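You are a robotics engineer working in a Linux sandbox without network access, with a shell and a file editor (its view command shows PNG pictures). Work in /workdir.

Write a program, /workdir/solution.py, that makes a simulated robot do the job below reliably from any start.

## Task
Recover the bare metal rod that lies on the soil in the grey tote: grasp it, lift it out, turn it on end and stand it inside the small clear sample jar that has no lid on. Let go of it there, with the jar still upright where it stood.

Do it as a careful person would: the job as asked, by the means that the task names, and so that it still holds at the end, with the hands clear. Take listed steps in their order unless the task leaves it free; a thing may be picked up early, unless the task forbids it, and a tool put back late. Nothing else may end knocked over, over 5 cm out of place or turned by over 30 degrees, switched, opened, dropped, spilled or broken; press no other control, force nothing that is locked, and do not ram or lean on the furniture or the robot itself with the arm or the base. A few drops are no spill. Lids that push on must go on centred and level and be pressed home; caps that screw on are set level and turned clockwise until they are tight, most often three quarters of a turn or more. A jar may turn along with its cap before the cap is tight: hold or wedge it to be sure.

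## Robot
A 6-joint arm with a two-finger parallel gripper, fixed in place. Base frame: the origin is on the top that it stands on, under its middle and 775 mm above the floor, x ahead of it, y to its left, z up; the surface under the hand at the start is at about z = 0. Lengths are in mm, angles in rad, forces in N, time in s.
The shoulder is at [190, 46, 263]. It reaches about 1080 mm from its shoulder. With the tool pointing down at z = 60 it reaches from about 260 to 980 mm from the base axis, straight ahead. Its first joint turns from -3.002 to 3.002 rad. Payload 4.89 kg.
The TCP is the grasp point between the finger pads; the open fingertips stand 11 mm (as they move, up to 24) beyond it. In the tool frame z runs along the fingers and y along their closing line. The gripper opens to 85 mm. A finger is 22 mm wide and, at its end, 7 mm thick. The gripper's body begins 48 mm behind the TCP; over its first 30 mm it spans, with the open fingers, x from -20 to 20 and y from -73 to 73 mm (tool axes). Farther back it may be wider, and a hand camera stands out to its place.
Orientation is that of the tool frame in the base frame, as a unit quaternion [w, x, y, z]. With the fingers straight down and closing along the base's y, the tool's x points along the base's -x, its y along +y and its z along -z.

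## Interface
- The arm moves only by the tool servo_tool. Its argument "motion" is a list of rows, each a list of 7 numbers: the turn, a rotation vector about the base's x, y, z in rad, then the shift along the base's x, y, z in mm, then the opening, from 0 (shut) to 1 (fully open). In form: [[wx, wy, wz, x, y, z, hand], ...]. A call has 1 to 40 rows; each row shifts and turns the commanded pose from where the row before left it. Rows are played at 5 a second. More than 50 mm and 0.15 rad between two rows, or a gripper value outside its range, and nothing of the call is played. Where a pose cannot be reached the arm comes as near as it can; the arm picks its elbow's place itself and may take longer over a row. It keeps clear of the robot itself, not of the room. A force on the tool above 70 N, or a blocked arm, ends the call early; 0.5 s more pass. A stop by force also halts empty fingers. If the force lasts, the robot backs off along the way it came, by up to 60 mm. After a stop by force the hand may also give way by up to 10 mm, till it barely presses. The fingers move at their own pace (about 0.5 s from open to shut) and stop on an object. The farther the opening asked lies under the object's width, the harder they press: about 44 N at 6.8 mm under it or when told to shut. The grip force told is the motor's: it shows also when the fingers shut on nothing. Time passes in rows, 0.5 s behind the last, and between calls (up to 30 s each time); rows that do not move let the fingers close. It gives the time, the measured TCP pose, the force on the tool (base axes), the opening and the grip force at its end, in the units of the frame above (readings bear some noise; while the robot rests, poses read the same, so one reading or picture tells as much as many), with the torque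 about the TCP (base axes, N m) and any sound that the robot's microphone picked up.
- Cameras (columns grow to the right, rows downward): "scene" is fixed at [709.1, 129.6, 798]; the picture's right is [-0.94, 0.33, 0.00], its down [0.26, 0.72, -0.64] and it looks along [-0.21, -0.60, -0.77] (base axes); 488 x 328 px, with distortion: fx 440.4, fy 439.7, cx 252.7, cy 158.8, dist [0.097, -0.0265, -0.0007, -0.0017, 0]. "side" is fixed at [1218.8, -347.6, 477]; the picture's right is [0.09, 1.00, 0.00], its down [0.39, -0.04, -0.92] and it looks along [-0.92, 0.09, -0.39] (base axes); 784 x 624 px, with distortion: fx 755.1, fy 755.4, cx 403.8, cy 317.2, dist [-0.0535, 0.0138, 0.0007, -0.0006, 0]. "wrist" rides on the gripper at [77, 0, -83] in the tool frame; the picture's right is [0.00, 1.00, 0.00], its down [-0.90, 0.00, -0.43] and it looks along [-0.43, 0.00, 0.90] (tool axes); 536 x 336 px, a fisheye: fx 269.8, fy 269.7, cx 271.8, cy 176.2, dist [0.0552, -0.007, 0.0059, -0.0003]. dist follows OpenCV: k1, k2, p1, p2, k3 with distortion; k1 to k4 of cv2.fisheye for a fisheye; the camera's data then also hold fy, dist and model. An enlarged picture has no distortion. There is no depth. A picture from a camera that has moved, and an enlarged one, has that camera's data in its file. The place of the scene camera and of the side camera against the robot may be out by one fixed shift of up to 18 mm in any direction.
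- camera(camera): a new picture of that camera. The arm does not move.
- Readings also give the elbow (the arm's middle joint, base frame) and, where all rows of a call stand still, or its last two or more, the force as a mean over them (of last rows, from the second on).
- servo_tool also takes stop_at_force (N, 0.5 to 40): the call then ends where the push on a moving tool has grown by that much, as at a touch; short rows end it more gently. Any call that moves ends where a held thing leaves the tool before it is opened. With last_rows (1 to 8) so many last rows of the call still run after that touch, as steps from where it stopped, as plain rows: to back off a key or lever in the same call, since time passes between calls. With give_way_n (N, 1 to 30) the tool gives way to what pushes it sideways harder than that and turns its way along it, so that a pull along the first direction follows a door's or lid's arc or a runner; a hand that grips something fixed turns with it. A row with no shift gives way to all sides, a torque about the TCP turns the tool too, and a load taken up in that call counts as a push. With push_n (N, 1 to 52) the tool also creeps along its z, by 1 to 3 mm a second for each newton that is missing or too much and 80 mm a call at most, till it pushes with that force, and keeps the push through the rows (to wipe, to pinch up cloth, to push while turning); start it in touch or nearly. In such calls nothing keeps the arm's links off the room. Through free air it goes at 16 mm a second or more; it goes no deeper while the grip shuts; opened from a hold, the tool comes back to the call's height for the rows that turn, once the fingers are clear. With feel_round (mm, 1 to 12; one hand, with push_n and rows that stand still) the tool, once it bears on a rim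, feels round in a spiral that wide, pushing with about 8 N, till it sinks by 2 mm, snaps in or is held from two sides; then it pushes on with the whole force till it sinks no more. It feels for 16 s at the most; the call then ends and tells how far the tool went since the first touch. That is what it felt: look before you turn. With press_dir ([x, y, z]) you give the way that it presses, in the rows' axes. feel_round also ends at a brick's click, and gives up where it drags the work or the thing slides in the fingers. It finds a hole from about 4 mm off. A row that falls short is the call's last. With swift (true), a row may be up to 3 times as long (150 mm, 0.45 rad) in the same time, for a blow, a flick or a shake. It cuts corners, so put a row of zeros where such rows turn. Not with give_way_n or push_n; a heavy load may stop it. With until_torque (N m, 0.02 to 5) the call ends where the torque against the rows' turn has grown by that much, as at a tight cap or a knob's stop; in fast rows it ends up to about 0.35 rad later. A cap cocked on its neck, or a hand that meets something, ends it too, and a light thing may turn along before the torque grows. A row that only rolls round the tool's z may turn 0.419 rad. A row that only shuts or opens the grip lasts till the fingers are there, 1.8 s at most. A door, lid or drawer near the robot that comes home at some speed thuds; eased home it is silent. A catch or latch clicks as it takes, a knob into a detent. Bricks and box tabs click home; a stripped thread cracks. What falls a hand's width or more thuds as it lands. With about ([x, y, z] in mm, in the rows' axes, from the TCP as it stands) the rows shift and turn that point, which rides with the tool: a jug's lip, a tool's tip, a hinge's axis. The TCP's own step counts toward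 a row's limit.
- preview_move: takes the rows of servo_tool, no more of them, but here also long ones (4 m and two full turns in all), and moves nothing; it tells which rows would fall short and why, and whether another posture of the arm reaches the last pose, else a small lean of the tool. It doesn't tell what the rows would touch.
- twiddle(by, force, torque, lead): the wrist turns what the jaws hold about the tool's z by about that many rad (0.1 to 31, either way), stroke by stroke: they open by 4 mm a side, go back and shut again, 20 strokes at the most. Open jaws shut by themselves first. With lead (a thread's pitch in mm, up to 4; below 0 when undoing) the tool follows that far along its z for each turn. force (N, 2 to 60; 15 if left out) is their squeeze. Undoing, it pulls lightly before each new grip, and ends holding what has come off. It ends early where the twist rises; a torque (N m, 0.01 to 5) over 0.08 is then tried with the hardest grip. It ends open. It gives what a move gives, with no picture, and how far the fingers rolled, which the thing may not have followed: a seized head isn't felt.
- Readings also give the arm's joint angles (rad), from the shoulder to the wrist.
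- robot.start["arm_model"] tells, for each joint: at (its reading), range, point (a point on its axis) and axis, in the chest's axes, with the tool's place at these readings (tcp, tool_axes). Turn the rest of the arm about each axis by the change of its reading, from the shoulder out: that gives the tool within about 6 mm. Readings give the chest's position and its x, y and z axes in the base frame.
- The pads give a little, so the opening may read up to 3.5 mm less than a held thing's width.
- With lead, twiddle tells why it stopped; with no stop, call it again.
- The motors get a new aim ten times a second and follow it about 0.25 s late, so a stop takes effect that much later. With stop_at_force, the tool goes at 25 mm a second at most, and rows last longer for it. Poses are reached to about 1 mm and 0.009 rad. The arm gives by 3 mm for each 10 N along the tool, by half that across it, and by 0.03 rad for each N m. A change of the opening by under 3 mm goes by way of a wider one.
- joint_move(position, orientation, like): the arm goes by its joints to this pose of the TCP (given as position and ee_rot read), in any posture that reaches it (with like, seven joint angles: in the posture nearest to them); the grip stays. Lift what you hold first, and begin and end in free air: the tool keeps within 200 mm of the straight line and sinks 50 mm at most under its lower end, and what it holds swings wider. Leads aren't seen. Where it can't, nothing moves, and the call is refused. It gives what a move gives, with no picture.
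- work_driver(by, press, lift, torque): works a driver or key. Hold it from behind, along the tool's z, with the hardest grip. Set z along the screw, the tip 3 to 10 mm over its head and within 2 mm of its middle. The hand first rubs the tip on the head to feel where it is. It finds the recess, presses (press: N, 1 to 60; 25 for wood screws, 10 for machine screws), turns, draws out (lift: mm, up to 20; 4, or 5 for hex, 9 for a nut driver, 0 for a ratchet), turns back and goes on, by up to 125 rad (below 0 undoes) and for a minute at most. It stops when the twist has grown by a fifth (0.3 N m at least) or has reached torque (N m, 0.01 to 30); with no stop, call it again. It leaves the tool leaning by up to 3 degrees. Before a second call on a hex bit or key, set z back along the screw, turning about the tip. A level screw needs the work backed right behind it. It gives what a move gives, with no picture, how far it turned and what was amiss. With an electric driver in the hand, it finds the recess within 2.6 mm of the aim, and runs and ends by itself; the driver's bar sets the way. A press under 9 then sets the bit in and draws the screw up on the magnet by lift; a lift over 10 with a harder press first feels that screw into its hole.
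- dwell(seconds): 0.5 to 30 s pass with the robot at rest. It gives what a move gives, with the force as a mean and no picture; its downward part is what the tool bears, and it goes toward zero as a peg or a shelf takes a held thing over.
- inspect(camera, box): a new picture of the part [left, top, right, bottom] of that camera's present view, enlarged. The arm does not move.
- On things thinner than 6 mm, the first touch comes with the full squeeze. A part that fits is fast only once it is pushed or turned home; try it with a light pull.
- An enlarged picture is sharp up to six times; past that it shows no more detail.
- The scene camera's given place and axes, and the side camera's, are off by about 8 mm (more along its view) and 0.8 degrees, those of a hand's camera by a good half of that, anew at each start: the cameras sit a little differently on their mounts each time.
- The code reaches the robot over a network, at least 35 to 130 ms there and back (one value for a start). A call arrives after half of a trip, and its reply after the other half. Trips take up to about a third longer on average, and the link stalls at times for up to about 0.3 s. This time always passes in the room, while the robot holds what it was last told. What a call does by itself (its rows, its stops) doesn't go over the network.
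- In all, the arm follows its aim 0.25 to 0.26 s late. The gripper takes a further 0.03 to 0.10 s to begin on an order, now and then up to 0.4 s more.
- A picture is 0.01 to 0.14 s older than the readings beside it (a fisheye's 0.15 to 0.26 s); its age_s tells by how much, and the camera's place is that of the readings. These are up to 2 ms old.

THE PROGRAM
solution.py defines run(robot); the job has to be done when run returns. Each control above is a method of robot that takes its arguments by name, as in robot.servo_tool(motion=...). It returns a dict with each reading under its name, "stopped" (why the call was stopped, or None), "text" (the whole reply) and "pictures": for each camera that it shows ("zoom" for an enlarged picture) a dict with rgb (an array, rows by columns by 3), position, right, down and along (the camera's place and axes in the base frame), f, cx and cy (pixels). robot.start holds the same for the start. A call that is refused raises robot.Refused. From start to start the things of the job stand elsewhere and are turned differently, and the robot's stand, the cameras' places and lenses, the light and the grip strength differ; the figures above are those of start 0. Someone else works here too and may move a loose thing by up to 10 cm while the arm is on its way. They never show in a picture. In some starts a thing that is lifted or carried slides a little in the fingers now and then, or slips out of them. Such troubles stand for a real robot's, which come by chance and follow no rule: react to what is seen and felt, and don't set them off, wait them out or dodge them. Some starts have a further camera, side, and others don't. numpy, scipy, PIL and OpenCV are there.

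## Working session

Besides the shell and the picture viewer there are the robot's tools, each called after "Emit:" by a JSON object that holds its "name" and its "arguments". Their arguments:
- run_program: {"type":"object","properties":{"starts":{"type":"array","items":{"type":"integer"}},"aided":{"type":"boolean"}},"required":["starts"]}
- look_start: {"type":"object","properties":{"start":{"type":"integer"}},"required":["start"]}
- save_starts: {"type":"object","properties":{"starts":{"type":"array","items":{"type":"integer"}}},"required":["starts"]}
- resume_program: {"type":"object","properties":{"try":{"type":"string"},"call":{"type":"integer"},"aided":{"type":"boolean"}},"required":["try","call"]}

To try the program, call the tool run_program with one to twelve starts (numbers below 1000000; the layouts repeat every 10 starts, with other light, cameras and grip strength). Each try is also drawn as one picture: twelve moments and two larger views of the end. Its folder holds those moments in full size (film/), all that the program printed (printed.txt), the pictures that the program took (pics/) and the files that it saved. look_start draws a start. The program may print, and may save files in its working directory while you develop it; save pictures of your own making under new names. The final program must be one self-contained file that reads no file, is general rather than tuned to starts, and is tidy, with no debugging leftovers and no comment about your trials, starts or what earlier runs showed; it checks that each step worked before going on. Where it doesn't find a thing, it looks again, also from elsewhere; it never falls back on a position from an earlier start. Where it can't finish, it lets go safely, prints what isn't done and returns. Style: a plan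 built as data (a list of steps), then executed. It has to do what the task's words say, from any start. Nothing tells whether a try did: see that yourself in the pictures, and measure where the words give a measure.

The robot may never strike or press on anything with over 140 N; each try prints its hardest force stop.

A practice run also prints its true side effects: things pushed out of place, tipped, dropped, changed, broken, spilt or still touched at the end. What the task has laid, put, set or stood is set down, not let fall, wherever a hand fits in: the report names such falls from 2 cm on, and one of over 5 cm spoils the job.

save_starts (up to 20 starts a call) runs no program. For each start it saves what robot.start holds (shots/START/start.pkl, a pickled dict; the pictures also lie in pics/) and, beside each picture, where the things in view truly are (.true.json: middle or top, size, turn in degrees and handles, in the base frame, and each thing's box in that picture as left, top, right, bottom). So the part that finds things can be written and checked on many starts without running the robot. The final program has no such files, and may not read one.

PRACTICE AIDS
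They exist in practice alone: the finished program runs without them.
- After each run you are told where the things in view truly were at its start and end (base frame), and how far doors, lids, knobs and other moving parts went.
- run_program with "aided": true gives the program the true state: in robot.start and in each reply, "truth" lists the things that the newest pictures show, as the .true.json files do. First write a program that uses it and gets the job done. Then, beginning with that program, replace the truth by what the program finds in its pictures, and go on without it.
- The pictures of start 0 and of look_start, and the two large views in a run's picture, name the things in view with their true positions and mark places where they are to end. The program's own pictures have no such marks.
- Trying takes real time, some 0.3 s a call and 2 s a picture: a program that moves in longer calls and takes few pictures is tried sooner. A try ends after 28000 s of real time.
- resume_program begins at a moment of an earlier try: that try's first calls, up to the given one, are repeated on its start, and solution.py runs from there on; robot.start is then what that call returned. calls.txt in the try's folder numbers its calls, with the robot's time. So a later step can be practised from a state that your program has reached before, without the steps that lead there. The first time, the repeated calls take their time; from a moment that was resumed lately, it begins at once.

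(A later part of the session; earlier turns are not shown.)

```bash
cd /workdir; cat dev/p1_see.py
```

```text
"""Take the bare metal rod out of the tote and stand it in the open sample jar.

The hand camera is first calibrated on the red collar of the jar.  The rod is then
gripped near one end with the tool slanted by 45 degrees, so that a quarter turn about
the closing line of the fingers stands it on end with the tool still pointing down.
Lengths are in mm, angles in rad, forces in N; all places are in the base frame.
"""
from collections import namedtuple
from itertools import chain, product

import cv2
import numpy as np
from scipy.ndimage import gaussian_filter1d, maximum_filter, maximum_filter1d
from scipy.optimize import least_squares
from scipy.spatial.transform import Rotation

UP = np.array([0.0, 0.0, 1.0])

# The jar: heights over the bench, and the red collar round its neck.
JAR_LIP_Z = 93.0
JAR_FLOOR_Z = 3.5
COLLAR_Z = 78.0
COLLAR_RADIUS = 25.5
COLLAR_THICKNESS = 1.2

# The rod: places along it count from its middle toward its thick head.
ROD_HALF = 64.5
HEAD_RADIUS = 12.6
SHAFT_RADIUS = 8.95
ON_SOIL_Z, ON_BENCH_Z = 80.0, 12.0      # rough heights of the lying rod, for spotting it

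# What shows of it: bands of its side and rings round it, each with its weight in a fit.
Band = namedtuple("Band", "along radius flare length weight")
Ring = namedtuple("Ring", "along radius is_end weight")
ROD_BANDS = ([Band(s, SHAFT_RADIUS, 0.0, 9.0, 1.0) for s in range(-51, 22, 10)]
             + [Band(26.5, (SHAFT_RADIUS + HEAD_RADIUS) / 2, 1.0, 3.5, 1.0)]
             + [Band(s, HEAD_RADIUS, 0.0, 9.0, 0.7) for s in (35, 45, 55)])
ROD_RINGS = [Ring(-64.5, SHAFT_RADIUS, True, 6.0), Ring(-56.5, SHAFT_RADIUS, False, 4.0),
             Ring(4.1, SHAFT_RADIUS, False, 4.0), Ring(65.0, HEAD_RADIUS, True, 6.0)]

Rod = namedtuple("Rod", "middle axis")


# ---------------------------------------------------------------- geometry

def unit(v):
    return np.asarray(v, float) / np.linalg.norm(v)


def level(v):
    """The horizontal part of a vector."""
    return np.array([v[0], v[1], 0.0])


def heading(v):
    return float(np.arctan2(v[1], v[0]))


def toward(angle):
    return np.array([np.cos(angle), np.sin(angle), 0.0])


def wrap(angle):
    return (angle + np.pi) % (2 * np.pi) - np.pi


def turn(rotvec):
    return Rotation.from_rotvec(rotvec).as_matrix()


def rotvec(matrix):
    return Rotation.from_matrix(matrix).as_rotvec()


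class View:
    """A picture with its camera.  `mount` corrects the camera's place and axes."""

    def __init__(self, picture, mount=np.zeros(6)):
        self.picture = picture
        axes = np.column_stack([picture[k] for k in ("right", "down", "along")])
        self.origin = np.asarray(picture["position"], float) + axes @ mount[:3]
        self.axes = axes @ turn(mount[3:])
        self.height, self.width = picture["rgb"].shape[:2]

    def project(self, points):
        pic = self.picture
        x, y, z = np.moveaxis((points - self.origin) @ self.axes, -1, 0)
        k = pic.get("dist", np.zeros(5))
        r = np.hypot(x, y) + 1e-9
        angle = np.arctan2(r, z)
        if pic.get("model") == "fisheye":
            scale = angle * np.polyval([k[3], k[2], k[1], k[0], 1], angle ** 2) / r
            a, b = x * scale, y * scale
        else:
            a, b = x / np.maximum(z, 0.3 * r), y / np.maximum(z, 0.3 * r)
            r2 = a * a + b * b
            scale = np.polyval([k[4], k[1], k[0], 1], r2)
            a, b = (a * scale + 2 * k[2] * a * b + k[3] * (r2 + 2 * a * a),
                    b * scale + 2 * k[3] * a * b + k[2] * (r2 + 2 * b * b))
        pixels = np.stack([pic["f"] * a + pic["cx"], pic.get("fy", pic["f"]) * b + pic["cy"]], -1)
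        pixels[angle > (1.3 if pic.get("model") == "fisheye" else 1.0)] = -1e4
        return pixels

    def rays(self, pixels):
        """Lines of sight through pixels of an enlarged (undistorted) picture."""
        pic = self.picture
        plane = (pixels - [pic["cx"], pic["cy"]]) / pic["f"]
        return np.column_stack([plane, np.ones(len(plane))]) @ self.axes.T

    def sample(self, image, points):
        """The image's values at a 2-d array of points; NaN outside the picture."""
        pixels = self.project(points).astype(np.float32)
        return cv2.remap(image, pixels[..., 0], pixels[..., 1], cv2.INTER_LINEAR,
                         borderValue=np.nan)

    def brightness(self):
        return np.log(self.picture["rgb"].astype(np.float32).mean(2) + 6)

    def redness(self):
        rgb = cv2.GaussianBlur(self.picture["rgb"].astype(np.float32), (0, 0), 0.6)
        return np.log((rgb[..., 0] + 6) / (rgb[..., 1] + 6))


# ---------------------------------------------------------------- spotting things

def plan_grid(middle, reach, cell, angle=0.0):
    """A square of level points round `middle`; its columns run along `angle`."""
    steps = np.arange(-reach, reach + cell / 2, cell)
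    return (middle + steps[None, :, None] * toward(angle)
            + steps[:, None, None] * toward(angle + np.pi / 2))


def shifted(image, columns, rows):
    """The image as read that many cells farther on."""
    move = np.float32([[1, 0, -columns], [0, 1, -rows]])
    return cv2.warpAffine(image, move, image.shape[::-1], borderValue=np.nan)


def mean_of_lowest(maps, count):
    """High only where nearly all of the maps are; what is unseen counts as zero."""
    return np.sort(np.nan_to_num(np.array(maps)), axis=0)[:count].mean(0)


def peaks(score, least, apart):
    return zip(*np.nonzero((score > least) & (score == maximum_filter(score, apart))))


def spot_collars(view, near, reach):
    """(score, place) of thin red circles of the collar's size, the best first."""
    cell = 2.0
    grid = plan_grid(level(near) + COLLAR_Z * UP, reach, cell)
    red = cv2.GaussianBlur(view.sample(view.redness(), grid), (5, 5), 0.8)
    sectors = []
    for angle in np.arange(20) * np.pi / 10:
        inside, on, outside = (shifted(red, *(toward(angle)[:2] * radius / cell))
                               for radius in COLLAR_RADIUS + np.array([-9.5, -1.8, 6.0]))
        sectors.append(on - np.maximum(inside, outside))
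    score = mean_of_lowest(sectors, 15)
    return sorted(((score[p], grid[p]) for p in peaks(score, 0.015, 21)), key=lambda c: -c[0])


def spot_rods(view, near, reach, height):
    """(score, rod) of level grey bars of the rod's size on red-brown ground, the best first."""
    cell = 3.0
    redness = view.redness()
    colour = np.minimum(np.abs(redness), np.percentile(redness, 85))
    found = []
    for angle in np.arange(24) * np.pi / 24:
        grid = plan_grid(level(near) + height * UP, reach, cell, angle)
        plan = view.sample(colour, grid)
        bar = cv2.sepFilter2D(plan, -1, np.full(13, 1 / 13), np.full(3, 1 / 3))
        patch = cv2.sepFilter2D(plan, -1, np.full(5, 1 / 5), np.full(3, 1 / 3))
        contrasts = [shifted(bar, along, across) - shifted(bar, along, 0)
                     for along in (-14, 0, 14) for across in (-8, 8)]
        contrasts += [shifted(patch, 27 * end, 0) - shifted(patch, 18 * end, 0) for end in (-1, 1)]
        score = mean_of_lowest(contrasts, 3)
        found += [(score[p], Rod(grid[p], toward(angle))) for p in peaks(score, 0.03, 15)]
    best = []
    for score, rod in sorted(found, key=lambda c: -c[0]):
        if all(np.linalg.norm(other.middle - rod.middle) > 50 for _, other in best):
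            best.append((score, rod))
    return best


# ---------------------------------------------------------------- measuring the jar

def collar_edge(view, middle, span):
    """Pixels on the outer edge of the red collar, sought within `span` of its place."""
    spokes = np.array([toward(a) for a in np.arange(72) * np.pi / 36])
    radii = COLLAR_RADIUS + np.arange(-span - 2, span + 2, 0.1)
    profiles = view.sample(view.redness(), middle + spokes[:, None] * radii[:, None])
    seen = ~np.isnan(profiles).any(1)
    if not seen.any():
        return np.zeros((0, 2))
    red = np.median(np.sort(profiles[seen], axis=1)[:, -18])
    edge = []
    for spoke, profile in zip(spokes[seen], profiles[seen]):
        ground = np.median(profile[-15:])
        over = np.nonzero(profile > (red + ground) / 2)[0]
        if red - ground > 0.12 and len(over) >= 8:
            edge.append(middle + spoke * (radii[over[-1]] + 0.05))
    return view.project(np.reshape(edge, (-1, 3)))


def collar_misfit(view, pixels, middle):
    """How far each edge pixel lies outside the outline of a collar at `middle`."""
    rays = view.rays(pixels)
    gaps = []
    for z in middle[2] + np.array([-0.5, 0.5]) * COLLAR_THICKNESS:
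        hits = view.origin + rays * ((z - view.origin[2]) / rays[:, 2])[:, None]
        gaps.append(np.linalg.norm((hits - middle)[:, :2], axis=1) - COLLAR_RADIUS)
    return np.minimum(*gaps)


def fit_collar(view, guess):
    """The collar's middle and its edge pixels in an enlarged picture, or None."""
    middle = np.array(guess, float)
    for span in (7, 4, 2.5):
        pixels = collar_edge(view, middle, span)
        if len(pixels) < 30:
            return None
        fit = least_squares(lambda m: collar_misfit(view, pixels, m), middle,
                            loss="cauchy", f_scale=span / 12)
        middle = fit.x
    good = np.abs(fit.fun) < 0.45
    if good.sum() < 36 or abs(middle[2] - COLLAR_Z) > 25:
        return None
    return middle, pixels[good]


def fit_mount(sightings, guess):
    """Solve for the hand camera's mounting error from several views of the collar.

    Returns the correction, the collar's middle and the misfit of the worst view.
    """
    doubt = np.array([5.0] * 3 + [0.008] * 3)

    def misfits(x):
        return [collar_misfit(View(picture, x[:6] * doubt), pixels, x[6:])
                for picture, pixels in sightings]

    def residuals(x):
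        return np.concatenate([m / 0.3 for m in misfits(x)] + [x[:6], [(x[8] - COLLAR_Z) / 3]])

    x = least_squares(residuals, np.r_[np.zeros(6), guess]).x
    return x[:6] * doubt, x[6:], max(np.median(np.abs(m)) for m in misfits(x))


# ---------------------------------------------------------------- measuring the rod

Piece = namedtuple("Piece", "points normal weight is_arc")
Fit = namedtuple("Fit", "rod merit clarity")
PIECE_STEPS = np.linspace(-1, 1, 25)[:, None]


def rod_outline(rod, eye):
    """The pieces of the rod's sides and rings, as they are seen from `eye`."""
    ahead = (rod.middle - eye) @ rod.axis
    sight = rod.middle - eye - ahead * rod.axis
    away, across = unit(sight), unit(np.cross(rod.axis, sight))

    def side(band, way):
        lean = (band.flare * (ahead + band.along) - band.radius) / np.linalg.norm(sight)
        lean = np.clip(lean, -0.9, 0.9)
        radial = way * across * np.sqrt(1 - lean ** 2) + away * lean
        middle = rod.middle + band.along * rod.axis + band.radius * radial
        points = middle + PIECE_STEPS * band.length / 2 * unit(rod.axis + band.flare * radial)
        return Piece(points, unit(radial - band.flare * rod.axis), band.weight, False)

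    def arc(ring):
        faces_eye = ring.is_end and (ahead + ring.along) * ring.along < 0
        radials = np.cos(PIECE_STEPS) * (away if faces_eye else -away) + np.sin(PIECE_STEPS) * across
        points = rod.middle + ring.along * rod.axis + ring.radius * radials
        return Piece(points, unit(np.cross(across, points.mean(0) - eye)), ring.weight, True)

    return [side(band, way) for band, way in product(ROD_BANDS, (-1, 1))] + [arc(ring) for ring in ROD_RINGS]


def edge_evidence(view, pieces, offsets):
    """For each piece, how much each offset along its normal looks like that piece.

    A side is a sharp step in brightness, and beyond it the ground is redder and rougher.
    A ring is a step, however faint, that keeps to the whole of its arc.
    """
    step = offsets[1] - offsets[0]
    points = np.concatenate([p.points[:, None] + offsets[:, None] * p.normal for p in pieces])
    bright, red = (view.sample(image, points) for image in (view.brightness(), view.redness()))

    def rise(profiles, width):
        n = max(1, round(width / step))
        kernel = np.r_[-np.ones(n), 0, np.ones(n)][None] / n
        return cv2.sepFilter2D(profiles, -1, kernel, np.ones(1), borderType=cv2.BORDER_REPLICATE)

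    def typical(profiles):
        return np.median(profiles.reshape(len(pieces), -1, len(offsets)), axis=1)

    rough = np.log(typical(np.abs(bright - np.roll(bright, 2, axis=0))) + 0.03)
    sharp = np.abs(typical(rise(bright, 0.4)))
    side = (np.tanh(sharp / 0.35) + np.tanh(np.maximum(typical(rise(red, 2.0)), 0) / 0.12)
            + np.tanh(np.maximum(rise(rough, 1.5), 0) / 1.2))
    return np.nan_to_num(np.where([[p.is_arc] for p in pieces], np.tanh(sharp / 0.12), side))


def fit_rod(views, guess, doubt):
    """Fit the rod's outline to enlarged pictures.

    Each row of `doubt` is a way in which the guess may be off by one standard deviation:
    a shift (3 numbers) and a turn about the rod's middle (3 numbers).  The merit ranks
    rival fits; the clarity tells how well the outline shows in the poorest view.
    """
    rng = np.random.default_rng(0)
    rod, total = guess, np.zeros(len(doubt))
    offsets = np.arange(-14, 14.01, 0.1)
    for spread, blur in ((1.0, 7), (0.4, 3), (0.15, 1)):
        outlines = [rod_outline(rod, view.origin) for view in views]
        evidence = np.concatenate([edge_evidence(v, o, offsets) for v, o in zip(views, outlines)])
        weights = np.array([p.weight for outline in outlines for p in outline])
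        smooth = gaussian_filter1d(maximum_filter1d(evidence, 2 * blur + 1), blur)
        motion = np.array([np.r_[p.normal, np.cross(p.points.mean(0) - rod.middle, p.normal)]
                           for outline in outlines for p in outline]) @ doubt.T
        rows = np.arange(len(motion))

        def read(table, trials):
            place = np.rint((trials @ motion.T - offsets[0]) / 0.1).astype(int)
            return table[rows, np.clip(place, 0, len(offsets) - 1)]

        trials = rng.normal(0, 1.3 * spread, (12000, len(doubt)))
        for _ in range(12):
            merit = read(smooth, trials) @ weights - 0.2 * ((total + trials) ** 2).sum(1)
            elite = trials[np.argsort(-merit)[:60]]
            jitter = rng.multivariate_normal(np.zeros(len(doubt)), 0.5 * np.cov(elite.T), 1500)
            trials = np.vstack([elite, elite[rng.integers(60, size=1500)] + jitter])
        total += elite[0]
        change = total @ doubt
        rod = Rod(guess.middle + change[:3], turn(change[3:]) @ guess.axis)
    contrast = read(evidence, elite[:1])[0] - evidence.mean(1)
    return Fit(rod, np.average(contrast, weights=weights), contrast.reshape(len(views), -1).mean(1).min())


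def free_doubt(rod, shift, angle, depth, sight=UP):
    """The ways in which a loose rod may differ from a guess made along `sight`."""
    sight, none = unit(sight), np.zeros(3)
    across = unit(np.cross(sight, rod.axis))
    return np.array([np.r_[shift * across, none], np.r_[shift * rod.axis, none],
                     np.r_[depth * sight, none], np.r_[none, angle * across],
                     np.r_[none, angle * np.cross(rod.axis, across)]])


def held_doubt(rod, pads, closing):
    """The ways in which a rod may have slid or swung between the pads."""
    none = np.zeros(3)
    aside = np.cross(closing, rod.axis)
    swings = [np.r_[np.cross(w, rod.middle - pads), w] for w in (0.03 * closing, 0.02 * aside)]
    return np.array([np.r_[5 * rod.axis, none], np.r_[1.3 * aside, none], np.r_[0.7 * closing, none], *swings])


def fit_held_rod(view, guess, pads, closing):
    """Fit the held rod from several swings about the pads; a small swing is preferred."""
    fits = []
    for swing in (0.0, -0.09, 0.09, -0.2, 0.2, -0.35, 0.35):
        spin = turn(swing * closing)
        trial = Rod(pads + spin @ (guess.middle - pads), spin @ guess.axis)
        fits.append(fit_rod([view], trial, held_doubt(trial, pads, closing)))
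    return max(fits, key=lambda fit: fit.merit - 0.3 * np.linalg.norm(fit.rod.axis - guess.axis))


def standing_clarity(view, collar, top_end):
    """How clearly a rod shows that stands in the jar, upright or leaning on its mouth."""
    middle = collar + (JAR_FLOOR_Z + ROD_HALF - COLLAR_Z) * UP
    doubt = np.diag([5, 5, 1, 0.08, 0.08, 0])[:5]
    leans = [np.zeros(3)] + [0.25 * toward(a) for a in np.arange(6) * np.pi / 3]
    return max(fit_rod([view], Rod(middle, top_end * unit(UP + lean)), doubt).clarity for lean in leans)
```

```bash
cd /workdir; cat dev/p2_act.py
```

```text
# ---------------------------------------------------------------- the cameras

# The clarity of its outline from which on the rod counts as seen.
CLEAR_LYING = 0.55
CLEAR_HELD = 0.45
CLEAR_IN_JAR = 0.42
UNMISTAKABLE = 0.9

Find = namedtuple("Find", "clarity rod view")


class Eyes:
    """Takes pictures and finds the jar and the rod in them."""

    def __init__(self, robot):
        self.robot = robot
        self.mount = np.zeros(6)
        self.lookalikes = []    # places where a closer look showed no rod
        self.fixed = [name for name in robot.start["pictures"] if name != "wrist"]
        scene = View(robot.start["pictures"]["scene"])
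        sight = scene.axes[:, 2]
        self.work_area = scene.origin - sight * scene.origin[2] / sight[2]

    def view(self, camera, picture):
        return View(picture, self.mount) if camera == "wrist" else View(picture)

    def wide(self, camera):
        return self.view(camera, self.robot.camera(camera=camera)["pictures"][camera])

    def enlarged(self, camera, wide, points, margin):
        """An enlarged picture that holds the points, with `margin` mm round them."""
        offsets = margin * np.vstack([wide.axes.T[:2], -wide.axes.T[:2]])
        pixels = wide.project(np.reshape(points, (-1, 1, 3)) + offsets).reshape(-1, 2)
        size = np.array([wide.width, wide.height])
        low, high = np.clip(pixels.min(0), 0, size), np.clip(pixels.max(0), 0, size)
        half = np.clip((high - low).max(), 50, size.min()) / 2
        middle = np.clip((low + high) / 2, half, size - half)
        box = [int(v) for v in np.r_[middle - half, middle + half]]
        return self.view(camera, self.robot.inspect(camera=camera, box=box)["pictures"]["zoom"])

    def enlarged_rod(self, camera, wide, rod, margin):
        ends = rod.middle + np.outer([-ROD_HALF, ROD_HALF], rod.axis)
        return self.enlarged(camera, wide, ends, margin)

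    def collar(self, near, reach, wide=None):
        """The collar's middle and a sighting of it by the hand camera, or None."""
        wide = wide or self.wide("wrist")
        for _, place in spot_collars(wide, near, reach)[:3]:
            close = self.enlarged("wrist", wide, place, 42)
            fit = fit_collar(close, place)
            if fit:
                return fit[0], (close.picture, fit[1])
        return None

    def lying_rod(self, cameras, near, reach):
        """The clearest find of the lying rod in these cameras, or None."""
        finds = []
        wides = {camera: self.wide(camera) for camera in cameras}
        for height, camera in product((ON_SOIL_Z, ON_BENCH_Z), cameras):
            for _, bar in spot_rods(wides[camera], near, reach, height)[:3]:
                close = self.enlarged_rod(camera, wides[camera], bar, 30)
                doubt = free_doubt(bar, 4, 0.1, 25, bar.middle - close.origin)
                fit = max((fit_rod([close], Rod(bar.middle, way * bar.axis), doubt) for way in (1, -1)),
                          key=lambda fit: fit.merit)
                if fit.clarity > UNMISTAKABLE:
                    return Find(fit.clarity, fit.rod, close)
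                if fit.clarity > CLEAR_LYING and not self.looked_into(fit.rod.middle):
                    finds.append(Find(fit.clarity, fit.rod, close))
        return max(finds, key=lambda find: find.clarity, default=None)

    def looked_into(self, place):
        return sum(np.linalg.norm(place - other) < 40 for other in self.lookalikes) > 1

    def jar_hints(self):
        for camera in self.fixed:
            for _, place in spot_collars(self.wide(camera), self.work_area, 700)[:2]:
                yield place

    def rod_hints(self):
        find = self.lying_rod(self.fixed, self.work_area, 600)
        if find:
            yield find.rod.middle

    def sweep(self):
        """Places spread over the work area, to look at when no fixed camera helps."""
        spread = [np.zeros(3)] + [280 * toward(a) for a in np.arange(6) * np.pi / 3]
        return [self.work_area + offset + COLLAR_Z * UP for offset in spread]


# ---------------------------------------------------------------- the arm

FULL_OPENING = 85.0
POINTING_DOWN = np.diag([1.0, -1.0, -1.0])


def tool_axes(yaw, lean, roll=0.0):
    """The tool with its camera side toward `yaw` and its fingers leaning that way."""
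    return turn(yaw * UP) @ turn([0, -lean, 0]) @ POINTING_DOWN @ turn([0, 0, roll])


def yaw_and_swing(place, axes):
    """Splits an orientation into a yaw that the last joint can reach and a swing."""
    whole = Rotation.from_matrix(axes @ POINTING_DOWN)
    _, _, z, w = whole.as_quat()
    inward = heading(place) + np.pi
    yaw = inward + wrap(2 * np.arctan2(z, w) - inward)
    return np.r_[yaw, rotvec(turn(-yaw * UP) @ whole.as_matrix())]


class Arm:
    """Moves the tool and keeps its last readings."""

    def __init__(self, robot):
        self.robot = robot
        self.opening = FULL_OPENING
        self.read(robot.start)

    def read(self, reply):
        w, x, y, z = reply["ee_rot"]
        self.place = np.array(reply["position"], float)
        self.axes = Rotation.from_quat([x, y, z, w]).as_matrix()
        self.width = reply["width"]

    def row(self, spin=(0, 0, 0), shift=(0, 0, 0)):
        return [*map(float, spin), *map(float, shift), self.opening / FULL_OPENING]

    def rows(self, poses, stride, spin=0.11):
        """Rows that lead through the poses (place, axes) on straight lines."""
        rows, place, axes = [], self.place, self.axes
        for next_place, next_axes in poses:
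            first, last = yaw_and_swing(place, axes), yaw_and_swing(next_place, next_axes)
            shift = next_place - place
            count = int(max(np.linalg.norm(shift) / stride, np.linalg.norm(last - first) / spin)) + 1
            for between in np.linspace(first, last, count + 1)[1:]:
                now = turn(between[0] * UP) @ turn(between[1:]) @ POINTING_DOWN
                rows.append(self.row(rotvec(now @ axes.T), shift / count))
                axes = now
            place = next_place
        return rows

    def play(self, rows, **options):
        """Plays the rows; tells whether they ran to their end."""
        for first in range(0, len(rows), 40):
            reply = self.robot.servo_tool(motion=rows[first:first + 40], **options)
            self.read(reply)
            if reply["stopped"]:
                return False
        return True

    def can_reach(self, *poses):
        return "fall short" not in self.robot.preview_move(motion=self.rows(poses, 150, 0.25))["text"]

    def move(self, place, axes, stride=40):
        """A free move that comes to rest; tells whether it arrived."""
        done = self.play(self.rows([(place, axes)], stride) + [self.row()] * 2)
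        return done and np.linalg.norm(self.place - place) < 8

    def feel_down(self, *legs):
        """Sinks through the legs (height, mm per row) until a touch; tells whether it touched."""
        rows, height = [], self.place[2]
        for next_height, stride in legs:
            count = int(np.ceil((height - next_height) / stride))
            if count > 0:
                rows += [self.row(shift=(next_height - height) / count * UP)] * count
                height = next_height
        return not self.play(rows, stop_at_force=3)

    def rise_to(self, height, stride=25):
        if self.place[2] < height - 5:
            self.move(level(self.place) + height * UP, self.axes, stride)

    def set_fingers(self, *openings):
        """Takes the fingers through the openings, one after the other."""
        rows = []
        for self.opening in openings:
            rows.append(self.row())
        self.play(rows + [self.row()])


# ---------------------------------------------------------------- the job

SLANT = np.pi / 4                           # between the tool and the held rod
FINGER_CORNER = np.array([-11, 0, 23.3])    # lowest point of a slanted finger, in the tool frame
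FREE_Z = 180.0          # above this the empty hand clears what stands near the jar and the tote
TRAVEL_Z = 270.0        # above this an upright rod in the hand does so too
FOOT_TRAVEL_Z = 145.0   # the height of the rod's foot on its way to the jar

# Where to hold the rod: at which end (+1 is the head), how far from the middle, the
# radius there, and how far the fingers reach under the axis.
Hold = namedtuple("Hold", "end along radius depth")
HOLDS = [Hold(+1, 48.0, HEAD_RADIUS, 9.5), Hold(-1, 47.0, SHAFT_RADIUS, 6.5)]

# How to face a place: the tool's outward lean, its roll, the place in the tool frame,
# and the least height of the tool.
Stance = namedtuple("Stance", "lean roll target floor", defaults=[FREE_Z])
OVERVIEW = Stance(0.35, 0.0, (0, 0, 220), TRAVEL_Z)
OVERVIEW_HOLDING = Stance(SLANT, 0.0, (20, 0, 290), TRAVEL_Z)
CALIBRATION = [Stance(0.35, -1.4, (0, 0, 115)), Stance(0.35, 1.4, (0, 0, 115)),
               Stance(SLANT, 0.0, (50, 0, 135)),
               Stance(SLANT, -0.7, (0, 0, 150)), Stance(SLANT, 0.7, (0, 0, 150))]
CHECKS = [Stance(SLANT, 0.0, (25, 0, 190)), Stance(SLANT, 0.9, (0, 0, 190)),
          Stance(SLANT, -0.9, (0, 0, 190))]

# The sides from which the hand comes to the jar, in the order of trying: angles from the
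# way to the robot, counted away from the tote.
APPROACHES = [0.3, 0.8, 0.0]


class Setback(Exception):
    """A step did not work; the plan goes on from the step `resume`, or ends if that is None."""

    def __init__(self, reason, resume=None):
        super().__init__(reason)
        self.resume = resume


def pad_point(hold):
    """Where the rod's axis passes between the pads, in the tool frame."""
    return FINGER_CORNER + hold.depth * np.array([np.sin(SLANT), 0, -np.cos(SLANT)])


def grasp_pose(rod, hold):
    """The tool's pose for that hold; the camera is on top, on the side of the free end."""
    free = -hold.end * rod.axis
    axes = tool_axes(heading(free), SLANT + np.arcsin(free[2]))
    return rod.middle - hold.along * free - axes @ pad_point(hold), axes


class Job:
    """The steps of the plan and what they have learned so far."""

    def __init__(self, robot):
        self.arm, self.eyes = Arm(robot), Eyes(robot)
        self.jar = None         # the middle of the jar's collar
        self.sighting = None    # the picture in which the jar was last found
        self.tote = None        # a place in the tote
        self.rod_hint = None    # where to look for the rod first
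        self.rod = None         # the rod as it lay
        self.rod_views = []     # the pictures in which it was measured there
        self.hold = None
        self.held = None        # the rod in the tool frame, while it is in the hand
        self.failed_holds = []
        self.failed_entries = 0

    # -- helpers

    def go(self, place, axes, stride=40):
        arrived = self.arm.move(place, axes, stride)
        self.check_grip()
        if not arrived:
            raise Setback("the arm was held up", "carry the rod to the jar" if self.held else "find the rod")

    def face(self, place, stance):
        """Points the hand camera at a place; tells whether the arm can do so."""
        if np.linalg.norm(place[:2]) < 400:
            return False
        self.arm.rise_to(TRAVEL_Z if self.held else FREE_Z)
        self.check_grip()
        if not self.held:
            self.arm.opening = FULL_OPENING
        for lean in (stance.lean, stance.lean + 0.25, stance.lean + 0.5):
            axes = tool_axes(heading(place) + np.pi, -lean, stance.roll)
            tcp = place - axes @ stance.target
            tcp[2] = max(tcp[2], stance.floor)
            if self.arm.can_reach((tcp, axes)):
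                self.go(tcp, axes)
                return True
        return False

    def check_grip(self):
        if self.held and self.arm.width < SHAFT_RADIUS:
            self.rod_hint, self.held = level(self.foot()) + ON_SOIL_Z * UP, None
            raise Setback("the rod slipped out of the fingers", "see where the rod fell")

    def rod_in_hand(self):
        return Rod(self.arm.place + self.arm.axes @ self.held.middle, self.arm.axes @ self.held.axis)

    def foot(self):
        rod = self.rod_in_hand()
        return rod.middle - self.hold.end * ROD_HALF * rod.axis

    def measure_held(self, wide):
        """Updates how the rod sits in the fingers; tells whether it was seen clearly."""
        arm, guess = self.arm, self.rod_in_hand()
        close = self.eyes.enlarged_rod("wrist", wide, guess, 22)
        pads = arm.place + arm.axes @ pad_point(self.hold)
        rod, _, clarity = fit_held_rod(close, guess, pads, arm.axes[:, 1])
        if clarity > CLEAR_HELD:
            self.held = Rod(arm.axes.T @ (rod.middle - arm.place), arm.axes.T @ rod.axis)
        return clarity > CLEAR_HELD

    def upright_pose(self, foot, yaw):
        """The tool's pose that stands the held rod on `foot`, the camera side toward `yaw`."""
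        axes = tool_axes(yaw, SLANT - np.pi / 2)
        top = self.hold.end * self.held.axis
        axes = turn(np.cross(axes @ top, UP)) @ axes
        return foot - axes @ (self.held.middle - ROD_HALF * top), axes

    def approach_yaw(self):
        away_from_tote = np.sign(np.cross(self.jar, self.tote)[2])
        angle = APPROACHES[self.failed_entries % len(APPROACHES)]
        return heading(self.jar) + np.pi + angle * away_from_tote

    def search_jar(self, stance):
        known = [] if self.jar is None else [self.jar]
        for place in chain(known, self.eyes.jar_hints(), self.eyes.sweep()):
            found = self.face(place, stance) and self.eyes.collar(place, 260)
            if found:
                self.jar, self.sighting = found
                return
        raise Setback("no open jar was found")

    def add_rod_view(self):
        """Refines the lying rod with a picture from where the hand is now."""
        self.rod_views.append(self.eyes.enlarged_rod("wrist", self.eyes.wide("wrist"), self.rod, 25))
        rod, _, clarity = fit_rod(self.rod_views, self.rod, free_doubt(self.rod, 3, 0.08, 8))
        if clarity < CLEAR_LYING:
            self.eyes.lookalikes.append(self.rod.middle)
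            raise Setback("a closer look does not show the rod there", "find the rod")
        self.rod = rod

    def rod_stands_in_jar(self):
        """Looks at the jar from the side; tells whether the rod stands in it."""
        for stance in CHECKS:
            wide = self.face(self.jar, stance) and self.eyes.wide("wrist")
            found = wide and self.eyes.collar(self.jar, 150, wide)
            if found:
                self.jar = found[0]
                close = self.eyes.enlarged_rod("wrist", wide, Rod(self.jar - 10 * UP, UP), 35)
                if standing_clarity(close, self.jar, self.hold.end) > CLEAR_IN_JAR:
                    return True
        return False

    def put_back(self):
        """Lays the held rod down where it was taken up, and lets go."""
        arm = self.arm
        tcp, axes = grasp_pose(self.rod, self.hold)
        arm.rise_to(TRAVEL_Z)
        arm.move(level(tcp) + TRAVEL_Z * UP, axes, 30)
        arm.move(level(tcp) + FREE_Z * UP, axes, 25)
        arm.feel_down((tcp[2] + 15, 5), (tcp[2] - 3, 2.5))
        self.held = None
        arm.set_fingers(2 * self.hold.radius + 17)
        arm.rise_to(FREE_Z)

    # -- the steps

    def survey(self):
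        self.rod_hint = next(self.eyes.rod_hints(), None)

    def find_jar(self):
        self.search_jar(OVERVIEW)

    def calibrate(self):
        sightings = [self.sighting]
        for stance in CALIBRATION:
            found = len(sightings) < 4 and self.face(self.jar, stance) and self.eyes.collar(self.jar, 70)
            if found:
                sightings.append(found[1])
        mount, jar, misfit = fit_mount(sightings, self.jar)
        if len(sightings) < 3 or misfit > 0.4:
            raise Setback("the views of the jar do not agree", "find the jar")
        self.eyes.mount, self.jar = mount, jar

    def find_rod(self):
        known = [] if self.rod_hint is None else [self.rod_hint]
        for place in chain(known, self.eyes.rod_hints(), self.eyes.sweep()):
            find = self.face(place, OVERVIEW) and self.eyes.lying_rod(["wrist"], place, 260)
            if find:
                self.rod, self.rod_views, self.rod_hint = find.rod, [find.view], find.rod.middle
                return
        raise Setback("the rod was not found")

    def choose_hold(self):
        def room(hold):
            """The distance between the jar and the low part of the hand, up to what is ample."""
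            tcp, axes = grasp_pose(self.rod, hold)
            hand = tcp - np.outer(np.arange(-25, 200, 25), axes[:, 2])
            return min([100] + [np.linalg.norm(level(p - self.jar)) for p in hand if p[2] < JAR_LIP_Z + 30])

        for hold in sorted(HOLDS, key=lambda h: (self.failed_holds.count(h), -room(h))):
            tcp, axes = grasp_pose(self.rod, hold)
            twist = wrap(heading(axes[:, 0]) - heading(tcp) - np.pi)
            if (room(hold) > 60 and abs(twist) < 2.6
                    and self.arm.can_reach((level(tcp) + FREE_Z * UP, axes), (tcp, axes))):
                self.hold = hold
                return
        raise Setback("the rod lies where the hand cannot get at it")

    def measure_rod(self):
        seen_from = self.rod_views[0].origin - self.rod.middle
        other_side = np.sign(np.cross(seen_from, UP) @ self.rod.axis)
        axes = turn(0.35 * other_side * self.rod.axis) @ tool_axes(heading(-self.hold.end * self.rod.axis), 0.4)
        tcp = self.rod.middle - 140 * axes[:, 2]
        tcp[2] = max(tcp[2], FREE_Z + 15)
        if self.arm.can_reach((tcp, axes)):
            self.go(tcp, axes)
            self.add_rod_view()
        tcp, axes = grasp_pose(self.rod, self.hold)
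        self.arm.opening = 2 * self.hold.radius + 17
        self.go(level(tcp) + max(tcp[2] + 50, FREE_Z - 15) * UP, axes)
        self.add_rod_view()

    def grasp(self):
        arm, hold = self.arm, self.hold
        tcp, axes = grasp_pose(self.rod, hold)
        self.go(level(tcp) + arm.place[2] * UP, axes)
        if arm.feel_down((tcp[2] + 10, 5), (tcp[2], 2.5)):
            if arm.place[2] - tcp[2] > hold.depth - 5:
                self.failed_holds.append(hold)
                raise Setback("the hand met something on its way down", "find the rod")
            arm.move(arm.place + 1.5 * UP, arm.axes)
        width = 2 * hold.radius
        arm.set_fingers(width + 11, width + 7, width + 3, 0, 0)
        if not width - 4.5 < arm.width < width + 2:
            self.failed_holds.append(hold)
            arm.set_fingers(width + 17)
            raise Setback("the fingers did not close on the rod", "find the rod")
        middle = arm.axes.T @ (self.rod.middle - arm.place) * [1, 0, 1]
        self.held = Rod(middle, unit(arm.axes.T @ self.rod.axis * [1, 0, 1]))
        if self.tote is None:
            self.tote = self.rod.middle

    def lift(self):
        self.go(level(self.arm.place) + (FREE_Z + 20) * UP, self.arm.axes, 18)

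    def turn_on_end(self):
        tcp, axes = self.upright_pose(FOOT_TRAVEL_Z * UP, yaw_and_swing(self.arm.place, self.arm.axes)[0])
        self.go(level(self.arm.place) + tcp[2] * UP, axes)
        if not self.measure_held(self.eyes.wide("wrist")):
            self.put_back()
            raise Setback("the rod does not sit well in the fingers", "find the rod")

    def carry(self):
        self.arm.rise_to(self.arm.place[2] + FOOT_TRAVEL_Z - self.foot()[2])
        self.check_grip()
        yaw = self.approach_yaw()
        self.go(*self.upright_pose(level(self.jar) + 25 * toward(yaw) + FOOT_TRAVEL_Z * UP, yaw), 30)

    def aim(self):
        for _ in range(6):
            wide = self.eyes.wide("wrist")
            found = self.eyes.collar(self.jar, 150, wide)
            if not found:
                self.search_jar(OVERVIEW_HOLDING)
                raise Setback("the jar had to be looked for again", "carry the rod to the jar")
            self.jar = found[0]
            if not self.measure_held(wide):
                break
            foot = self.jar + (JAR_LIP_Z - COLLAR_Z + 12) * UP
            tilt = np.linalg.norm(level(self.rod_in_hand().axis))
            if np.linalg.norm(level(self.foot() - foot)) < 2.5 and tilt < 0.04:
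                return
            self.go(*self.upright_pose(foot, self.approach_yaw()), 15)
        self.failed_entries += 1
        raise Setback("the rod could not be lined up with the jar", "carry the rod to the jar")

    def lower(self):
        bench = self.jar[2] - COLLAR_Z
        hand = bench + self.arm.place[2] - self.foot()[2]
        touched = self.arm.feel_down((hand + JAR_LIP_Z - 5, 3), (hand + JAR_FLOOR_Z + 10, 5), (hand - 5, 2.5))
        self.check_grip()
        found = self.eyes.collar(self.jar, 40)
        centred = found and np.linalg.norm(level(found[0] - self.foot())) < 14
        if not (touched and centred and self.foot()[2] < bench + JAR_FLOOR_Z + 18):
            self.failed_entries += 1
            raise Setback("the rod did not come down on the jar's floor", "carry the rod to the jar")

    def let_go(self):
        arm, width = self.arm, 2 * self.hold.radius
        self.held, self.rod_hint = None, self.jar
        arm.set_fingers(width + 3, width + 8, width + 35)
        arm.move(arm.place - 80 * arm.axes[:, 2], arm.axes, 15)

    def check_result(self):
        if not self.rod_stands_in_jar():
            raise Setback("the rod is not seen standing in the jar", "find the rod")

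    def see_where_rod_fell(self):
        self.arm.set_fingers(60)
        self.failed_holds = []
        over_jar = np.linalg.norm(level(self.rod_hint - self.jar)) < 40
        if not (over_jar and self.rod_stands_in_jar()):
            raise Setback("the rod has to be picked up again", "find the rod")


# ---------------------------------------------------------------- the plan

Step = namedtuple("Step", "name action then", defaults=[None])
PLAN = [
    Step("look over the bench", Job.survey),
    Step("find the jar", Job.find_jar),
    Step("calibrate the hand camera", Job.calibrate),
    Step("find the rod", Job.find_rod),
    Step("choose a hold", Job.choose_hold),
    Step("measure the rod", Job.measure_rod),
    Step("grasp the rod", Job.grasp),
    Step("lift the rod out", Job.lift),
    Step("turn the rod on end", Job.turn_on_end),
    Step("carry the rod to the jar", Job.carry),
    Step("line the rod up with the jar", Job.aim),
    Step("lower the rod into the jar", Job.lower),
    Step("let go", Job.let_go),
    Step("check that the rod stands in the jar", Job.check_result, then="done"),
    Step("see where the rod fell", Job.see_where_rod_fell, then="done"),
]
MOST_SETBACKS = 16


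def run(robot):
    job = Job(robot)
    names = [step.name for step in PLAN] + ["done"]
    index = setbacks = 0
    while index < len(PLAN):
        step = PLAN[index]
        try:
            step.action(job)
            index = names.index(step.then) if step.then else index + 1
        except (Setback, robot.Refused) as trouble:
            print(f"{step.name}: {trouble}")
            setbacks += 1
            resume = getattr(trouble, "resume", None)
            if resume is None or setbacks > MOST_SETBACKS:
                if job.held:
                    job.put_back()
                job.arm.rise_to(FREE_Z)
                print(f"Not done: the rod is not known to stand in the jar (stopped at '{step.name}').")
                return
            index = names.index(resume)
    print("Done: the rod stands in the jar.")
```

```bash
cd /workdir; cat dev/p3_dbg.py dev/inject.py dev/mont.py dev/held.py dev/base.py; ls runs | tail -12; ls runs/010_start27; cat runs/010_start27/trace.txt
```

```text
# ======== development instrumentation
import pickle as _pk
_F = open('trace.txt', 'w'); _LOG = []; _S = {}
np.set_printoptions(precision=1, suppress=True, linewidth=200)
def _t(*a): print(*a, file=_F, flush=True)
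class _Spy:
    def __init__(s, r): s._r = r; s.start = r.start; s.Refused = r.Refused; s.n = 0
    def __getattr__(s, k):
        def f(**kw):
            r = getattr(s._r, k)(**kw); s.n += 1
            if r.get('pictures'): _LOG.append((s.n, _S.get('step'), k, kw, r, _S['job'].eyes.mount.copy()))
            if r.get('truth'):
                T = {t['name']: t for t in r['truth']}
                now = [(T[n]['centre'], T[n]['yaw'], T[n]['tilt']) for n in ('thick metal rod', 'sample jar') if n in T]
                if now != _S.get('truth') and k == 'camera': _t('      truth', now); _S['truth'] = now
            if k == 'servo_tool':
                _t(f"    {s.n} t{r['t']} rows {len(kw['motion'])} at {r['position']} w {r['width']} F {r['force']}", (r['stopped'] or '')[:110])
            if k == 'preview_move' and 'short' in r['text']: _t('    ', s.n, r['text'][:150])
            return r
        return f
def _wrap(f, show):
    def g(*a, **k):
        r = f(*a, **k); _t('      ', show(r)); return r
    return g
_plain = fit_rod
_loud = fit_rod = _wrap(fit_rod, lambda r: f'fit_rod {r[0].middle} ax {np.round(r[0].axis * 100, 1)} q [{r[2] * 100:.0f}] m {r[1] * 100:.0f}')
def _quiet(f):
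    def g(*a):
        global fit_rod
        fit_rod = _plain
        try: return f(*a)
        finally: fit_rod = _loud
    return g
fit_held_rod = _wrap(_quiet(fit_held_rod), lambda r: f'fit_rod {r[0].middle} ax {np.round(r[0].axis * 100, 1)} q [{r[2] * 100:.0f}] m {r[1] * 100:.0f}')
standing_clarity = _wrap(_quiet(standing_clarity), lambda r: f'fit_rod standing q [{r * 100:.0f}]')
fit_collar = _wrap(fit_collar, lambda r: f'collar {r and (r[0], len(r[1]))}')
fit_mount = _wrap(fit_mount, lambda r: f'mount {r[0][:3]} {r[0][3:] * 1000} jar {r[1]} misfit {r[2]:.2f}')
spot_rods = _wrap(spot_rods, lambda r: 'spot_rods ' + str([(round(float(a), 2), b.middle.round().tolist()) for a, b in r[:4]]))
spot_collars = _wrap(spot_collars, lambda r: 'spot_collars ' + str([(round(float(a), 2), b.round().tolist()) for a, b in r[:3]]))
def _step(st):
    def g(job):
        _S['job'] = job; _S['step'] = st.name; _t('==', st.name)
        try: st.action(job)
        except Setback as e: _t('  SETBACK', e); raise
        if job.held: _t('      held', job.held.middle, job.held.axis * 100, 'foot', job.foot())
    return st._replace(action=g)
PLAN = [_step(s) for s in PLAN]
_run = run
def run(robot):
    try: _run(_Spy(robot))
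    finally: _pk.dump(_LOG, open('log.pkl', 'wb'))


# ======== fault injection (FAULTS: layout -> list of (kind, args))
_JARS = [(574,-431),(485,-634),(592,-496),(659,-621),(468,-600),(579,-577),(521,-434),(595,-641),(559,-434),(816,-685)]
class _Inj:
    def __init__(s, r):
        s._r = r; s.start = r.start; s.Refused = r.Refused
        j = [t['centre'] for t in r.start['truth'] if t['name'] == 'sample jar'][0]
        s.f = _S['faults'] = list(FAULTS.get(int(np.argmin([np.hypot(j[0]-x, j[1]-y) for x, y in _JARS])), []))
        print('FAULTS', s.f); _t('FAULTS', s.f)
    def __getattr__(s, k): return getattr(s._r, k)
    def servo_tool(s, **kw):
        if s.f and s.f[0][0] == 'slip' and _S['step'].startswith(s.f[0][1]) and _S['job'].held and len(kw['motion']) > 3:
            m = kw['motion']; n = max(1, int(len(m) * s.f.pop(0)[2]))
            rows = m[:n] + [[0]*6+[0.5]]*3 + [[0]*7]*3
            r = s._r.servo_tool(**dict(kw, motion=rows)) if 'stop_at_force' not in kw else (s._r.servo_tool(**dict(kw, motion=m[:n])), s._r.servo_tool(motion=rows[n:]))[1]
            r = dict(r); r['stopped'] = 'INJECTED slip'; return r
        return s._r.servo_tool(**kw)
def _pre(st):
    def g(job):
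        F = _S['faults']
        while F and F[0][0] != 'slip' and st.name.startswith(F[0][1]):
            k, _, *a = F.pop(0); _t('INJECT', k, a); _S['step'] = 'inject'; _S['job'] = job
            d = np.array([*a[:2], 0.0]) if len(a) > 1 else None
            if k == 'jar': job.jar = job.jar + d
            if k == 'both': job.jar = job.jar + d; job.arm.move(job.arm.place + d, job.arm.axes)
            if k == 'rod':
                job.rod = Rod(job.rod.middle + d, job.rod.axis); job.rod_hint = job.rod.middle
                for v in job.rod_views: v.origin = v.origin + d
            if k == 'shaft': job.failed_holds.append(HOLDS[0])
            if k == 'blind': job.eyes.fixed = []
            if k == 'noside': job.eyes.fixed = ['scene']
            if k == 'giveup': raise Setback('injected')
            if k == 'relay':
                job.rod = Rod(job.rod.middle + d + (a[3] if len(a) > 3 else -10) * UP, turn(a[2] * UP) @ job.rod.axis)
                job.put_back(); job.arm.move(level(job.arm.place) + 330 * UP, job.arm.axes); job.rod_hint = None; job.tote = None
                raise Setback('relaid', 'find the rod')
        st.action(job)
    return st._replace(action=g)
PLAN = [_pre(s) for s in PLAN]
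_run2 = run
def run(robot): _run2(_Inj(robot))
import pickle,sys,cv2,numpy as np
def pics(run):
    L=pickle.load(open(run+'/log.pkl','rb'))
    return {n:list(r['pictures'].values())[0] for n,r in L if r.get('pictures')}, dict(L)
def mont(ims,cols,size,out='/workdir/pics/m.png',labels=None):
    T=[]
    for i,im in enumerate(ims):
        s=min(size[0]/im.shape[1],size[1]/im.shape[0]); im=cv2.resize(im,None,fx=s,fy=s,interpolation=cv2.INTER_AREA)
        t=np.zeros((size[1],size[0],3),np.uint8); t[:im.shape[0],:im.shape[1]]=im[:size[1],:size[0]]
        if labels: cv2.putText(t,str(labels[i]),(3,13),0,0.45,(255,255,0),1)
        T.append(t)
    while len(T)%cols: T.append(np.zeros_like(T[0]))
    cv2.imwrite(out,np.vstack([np.hstack(T[i:i+cols]) for i in range(0,len(T),cols)])[:,:,::-1])
if __name__=='__main__':
    P,_=pics(sys.argv[1]); n=sys.argv[3:]
    mont([P[k]['rgb'] for k in n],int(sys.argv[2]),(400,400),labels=n)
import sys,pickle,glob,time; sys.path.insert(0,'/workdir/dev')
exec(open('/workdir/dev/p1_see.py').read()+open('/workdir/dev/p2_act.py').read())
np.set_printoptions(precision=1,suppress=True,linewidth=200)
def cases(pref,step):
    for d in sorted(glob.glob('/workdir/runs/'+pref)):
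        L=pickle.load(open(d+'/log.pkl','rb')); m=L[-1][5]
        Z=[e for e in L if e[2]=='inspect' and e[1].startswith(step)]
        if step=='line': Z=Z[1::2]
        for e in Z:
            v=View(e[4]['pictures']['zoom'],m)
            w=[x for x in L if x[2]=='camera' and x[0]<e[0]][-1][4]['pictures']['wrist']
            C=np.column_stack([w[k] for k in ('right','down','along')])
            Ct=np.column_stack([[0,1,0],unit([-.9,0,-.43]),unit([-.43,0,.9])])
            A=C@Ct.T; tcp=np.array(w['position'])-A@[77,0,-83]
            t=[t for t in e[4]['truth'] if t['name']=='thick metal rod'][0]
            yield d[-2:],v,tcp,A,t
def draw(v,rod,im=None,col=(0,255,0)):
    im=(v.picture['rgb'].astype(np.float32)/255)**0.6*255 if im is None else im
    im=np.ascontiguousarray(im.astype(np.uint8))
    for p in rod_outline(rod,v.origin):
        a=(v.project(p.points[3:-3])*8).astype(int)
        cv2.polylines(im,[a.astype(np.int32)],False,col,1,cv2.LINE_AA,3)
    return im
import pickle, time
import numpy as np
import cv2
from scipy.spatial.transform import Rotation as Rot

def unit(v):
    v = np.asarray(v, float); return v / np.linalg.norm(v)
def quat_to_mat(q):
    return Rot.from_quat([q[1], q[2], q[3], q[0]]).as_matrix()
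def tool_frame(z, x):
    z = unit(z); x = unit(np.asarray(x, float) - z * np.dot(x, z))
    return np.column_stack([x, np.cross(z, x), z])

class Arm:
    def __init__(s, robot):
        s.r = robot; s.last = robot.start; s.hand = 1.0; s.log = []
        s.p = np.array(robot.start['position'], float); s.R = quat_to_mat(robot.start['ee_rot'])
    def rows(s, p, R, step=40, turn=0.12):
        d = np.asarray(p, float) - s.p; w = Rot.from_matrix(R @ s.R.T).as_rotvec()
        n = int(max(1, np.ceil(np.linalg.norm(d) / step), np.ceil(np.linalg.norm(w) / turn)))
        return [[*map(float, w / n), *map(float, d / n), s.hand]] * n
    def play(s, rows, **kw):
        for i in range(0, len(rows), 40):
            s.last = s.r.servo_tool(motion=rows[i:i + 40], **kw)
            if s.last['stopped']: print('STOP', s.last['stopped']); break
        s.p = np.array(s.last['position'], float); s.R = quat_to_mat(s.last['ee_rot'])
        return s.last
    def go(s, p, R, step=40, turn=0.12, **kw):
        r = s.play(s.rows(p, R, step, turn), **kw)
        print('go', np.round(p, 1), '->', r['position'], 'rot err', round(np.linalg.norm(Rot.from_matrix(R @ s.R.T).as_rotvec()), 4), r['force'], r['wrist_torque'], r['width'], r['joint angles'], 't', r['t'])
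        return r
    def grip(s, h, n=3):
        s.hand = h
        return s.play([[0, 0, 0, 0, 0, 0, h]] * n)
    def keep(s, name, r):
        s.log.append((name, r)); pickle.dump(s.log, open('log.pkl', 'wb'))
        return r
def project(pic, P):
    P = np.atleast_2d(P) - pic['position']
    x, y, z = P @ pic['right'], P @ pic['down'], P @ pic['along']
    if pic.get('model') == 'fisheye':
        r = np.hypot(x, y) + 1e-9; t = np.arctan2(r, z); k = pic['dist']
        td = t * (1 + k[0] * t**2 + k[1] * t**4 + k[2] * t**6 + k[3] * t**8)
        a, b = x / r * td, y / r * td
    else:
        a, b = x / z, y / z
        if 'dist' in pic:
            k1, k2, p1, p2, k3 = pic['dist']; r2 = a * a + b * b; g = 1 + k1 * r2 + k2 * r2**2 + k3 * r2**3
            a, b = a * g + 2 * p1 * a * b + p2 * (r2 + 2 * a * a), b * g + p1 * (r2 + 2 * b * b) + 2 * p2 * a * b
    return np.column_stack([pic['f'] * a + pic['cx'], pic.get('fy', pic['f']) * b + pic['cy']])

def orient(yaw, pitch):
    """yaw: heading of the tool's +x (camera side); pitch>0 leans the fingers toward that heading."""
    h = np.array([np.cos(yaw), np.sin(yaw), 0]); dn = np.array([0, 0, -1.0])
    return tool_frame(np.cos(pitch) * dn + np.sin(pitch) * h, np.cos(pitch) * h - np.sin(pitch) * dn)
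def zoom(robot, cam, pic, P, half):
    H, W = pic['rgb'].shape[:2]
    u, v = project(pic, P)[0]
    half = min(half, H / 2)
    u = np.clip(u, half, W - half); v = np.clip(v, half, H - half)
    return robot.inspect(camera=cam, box=[int(u - half), int(v - half), int(u + half), int(v + half)])
009_start68
009_start70
010_start20
010_start21
010_start22
010_start23
010_start24
010_start25
010_start26
010_start27
010_start28
010_start29
calls.txt
film
film.png
log.pkl
pics
printed.txt
solution.py
trace.txt
FAULTS [('slip', 'turn', 0.9)]
== look over the bench
      truth [([725.0, -205.0, 82.0], 17.0, 88), ([595.0, -641.0, 47.0], 41.0, 0)]
       spot_rods [(0.12, [722.0, -192.0, 80.0]), (0.11, [336.0, -123.0, 80.0]), (0.09, [503.0, 361.0, 80.0]), (0.06, [227.0, 346.0, 80.0])]
       fit_rod [ 717.8 -217.6   92.9] ax [-35.3  93.4  -5.3] q [59] m 54
       fit_rod [ 715.4 -205.8   89.7] ax [ 39.6 -91.8   0.8] q [108] m 88
== find the jar
       spot_collars [(0.07, [587.0, -636.0, 78.0])]
    6 t4.7 rows 12 at [535.1, -580.4, 284.2] w 85.1 F [0.4, -0.6, -0.3] 
       spot_collars [(0.18, [595.0, -644.0, 78.0])]
       collar (array([ 597. , -644.9,   76.3]), 72)
== calibrate the hand camera
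    10 t8.9 rows 16 at [571.6, -616.2, 185.1] w 85.1 F [0.7, -0.6, -0.9] 
       spot_collars [(0.15, [597.0, -641.0, 78.0])]
       collar (array([ 598.2, -641. ,   76.2]), 72)
    14 t15.4 rows 29 at [568.6, -616.1, 186.1] w 85.1 F [-0.5, -0.6, -0.2] 
       spot_collars [(0.16, [593.0, -641.0, 78.0])]
       collar (array([ 593.7, -643.5,   75.4]), 72)
    18 t19.6 rows 17 at [556.9, -601.8, 207.2] w 85.1 F [-0.1, -0.4, -0.2] 
       spot_collars [(0.22, [595.0, -645.0, 78.0])]
       collar (array([ 597.1, -644.9,   77.6]), 66)
       mount [ 0.2 -0.7 -3.1] [3.7 2.4 6.7] jar [ 595.5 -641.3   77.4] misfit 0.07
== find the rod
    22 t22.9 rows 13 at [642.6, -184.6, 298.2] w 85.1 F [0.4, 0.7, 0.5] 
       spot_rods [(0.14, [730.0, -212.0, 80.0]), (0.08, [677.0, -408.0, 80.0]), (0.08, [738.0, -470.0, 80.0]), (0.07, [625.0, -357.0, 80.0])]
       fit_rod [ 729.9 -216.5   81.5] ax [-29.2  90.8 -30.2] q [59] m 56
       fit_rod [ 724.7 -205.5   81.9] ax [ 38.6 -92.2   0.5] q [124] m 103
== choose a hold
== measure the rod
    27 t26.9 rows 14 at [786.9, -237.9, 201.0] w 85.1 F [0.1, -0.3, -0.1] 
       fit_rod [ 724.4 -205.6   82.7] ax [ 36.7 -92.9   4.1] q [125] m 97
    30 t29.4 rows 7 at [744.3, -259.2, 165.2] w 41.9 F [0.1, -0.5, -0.3] 
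       fit_rod [ 724.6 -205.5   83. ] ax [ 36.2 -93.2   3. ] q [83] m 81
== grasp the rod
    33 t31.0 rows 3 at [744.6, -257.8, 164.6] w 41.9 F [0.2, 0.9, 0.4] 
    34 t34.8 rows 16 at [745.3, -256.5, 99.5] w 41.9 F [0.0, -0.2, 0.3] 
    35 t36.9 rows 6 at [745.3, -256.5, 99.4] w 25.4 F [-0.1, -0.3, -0.2] 
      held [28.7 -0.  49.7] [-70.4  -0.  -71. ] foot [ 702.  -145.1   81.1]
== lift the rod out
    36 t39.1 rows 8 at [745.8, -257.1, 199.0] w 25.4 F [0.8, -0.1, -0.6] 
      held [28.7 -0.  49.7] [-70.4  -0.  -71. ] foot [ 702.6 -145.7  180.5]
== turn the rod on end
    37 t44.0 rows 16 at [744.9, -257.1, 265.6] w 0.0 F [0.1, -0.2, -0.9] INJECTED slip
  SETBACK the rod slipped out of the fingers
== see where the rod fell
    38 t45.4 rows 2 at [744.9, -257.1, 265.6] w 60.5 F [-0.2, -0.6, 0.0] 
  SETBACK the rod has to be picked up again
== find the rod
    40 t48.2 rows 11 at [679.8, -243.9, 286.7] w 85.1 F [-0.5, -1.2, -0.1] 
      truth [([759.0, -154.0, 82.0], 67.0, 87), ([595.0, -641.0, 47.0], 41.0, 0)]
       spot_rods [(0.14, [760.0, -152.0, 80.0]), (0.09, [664.0, -396.0, 80.0]), (0.09, [742.0, -473.0, 80.0]), (0.08, [779.0, -513.0, 80.0])]
       fit_rod [ 760.2 -155.    81.4] ax [-86.   48.7 -14.9] q [120] m 98
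       fit_rod [ 768.5 -146.8   61.3] ax [ 77.2 -59.7  21.8] q [59] m 56
== choose a hold
     43 would fall short: row 5, 6 (row 5: joint 3 at its end (1 is at the shoulder); short by 9.0 mm and 0.052 rad; no clear posture reaches the last pose fr
  SETBACK the rod lies where the hand cannot get at it
```

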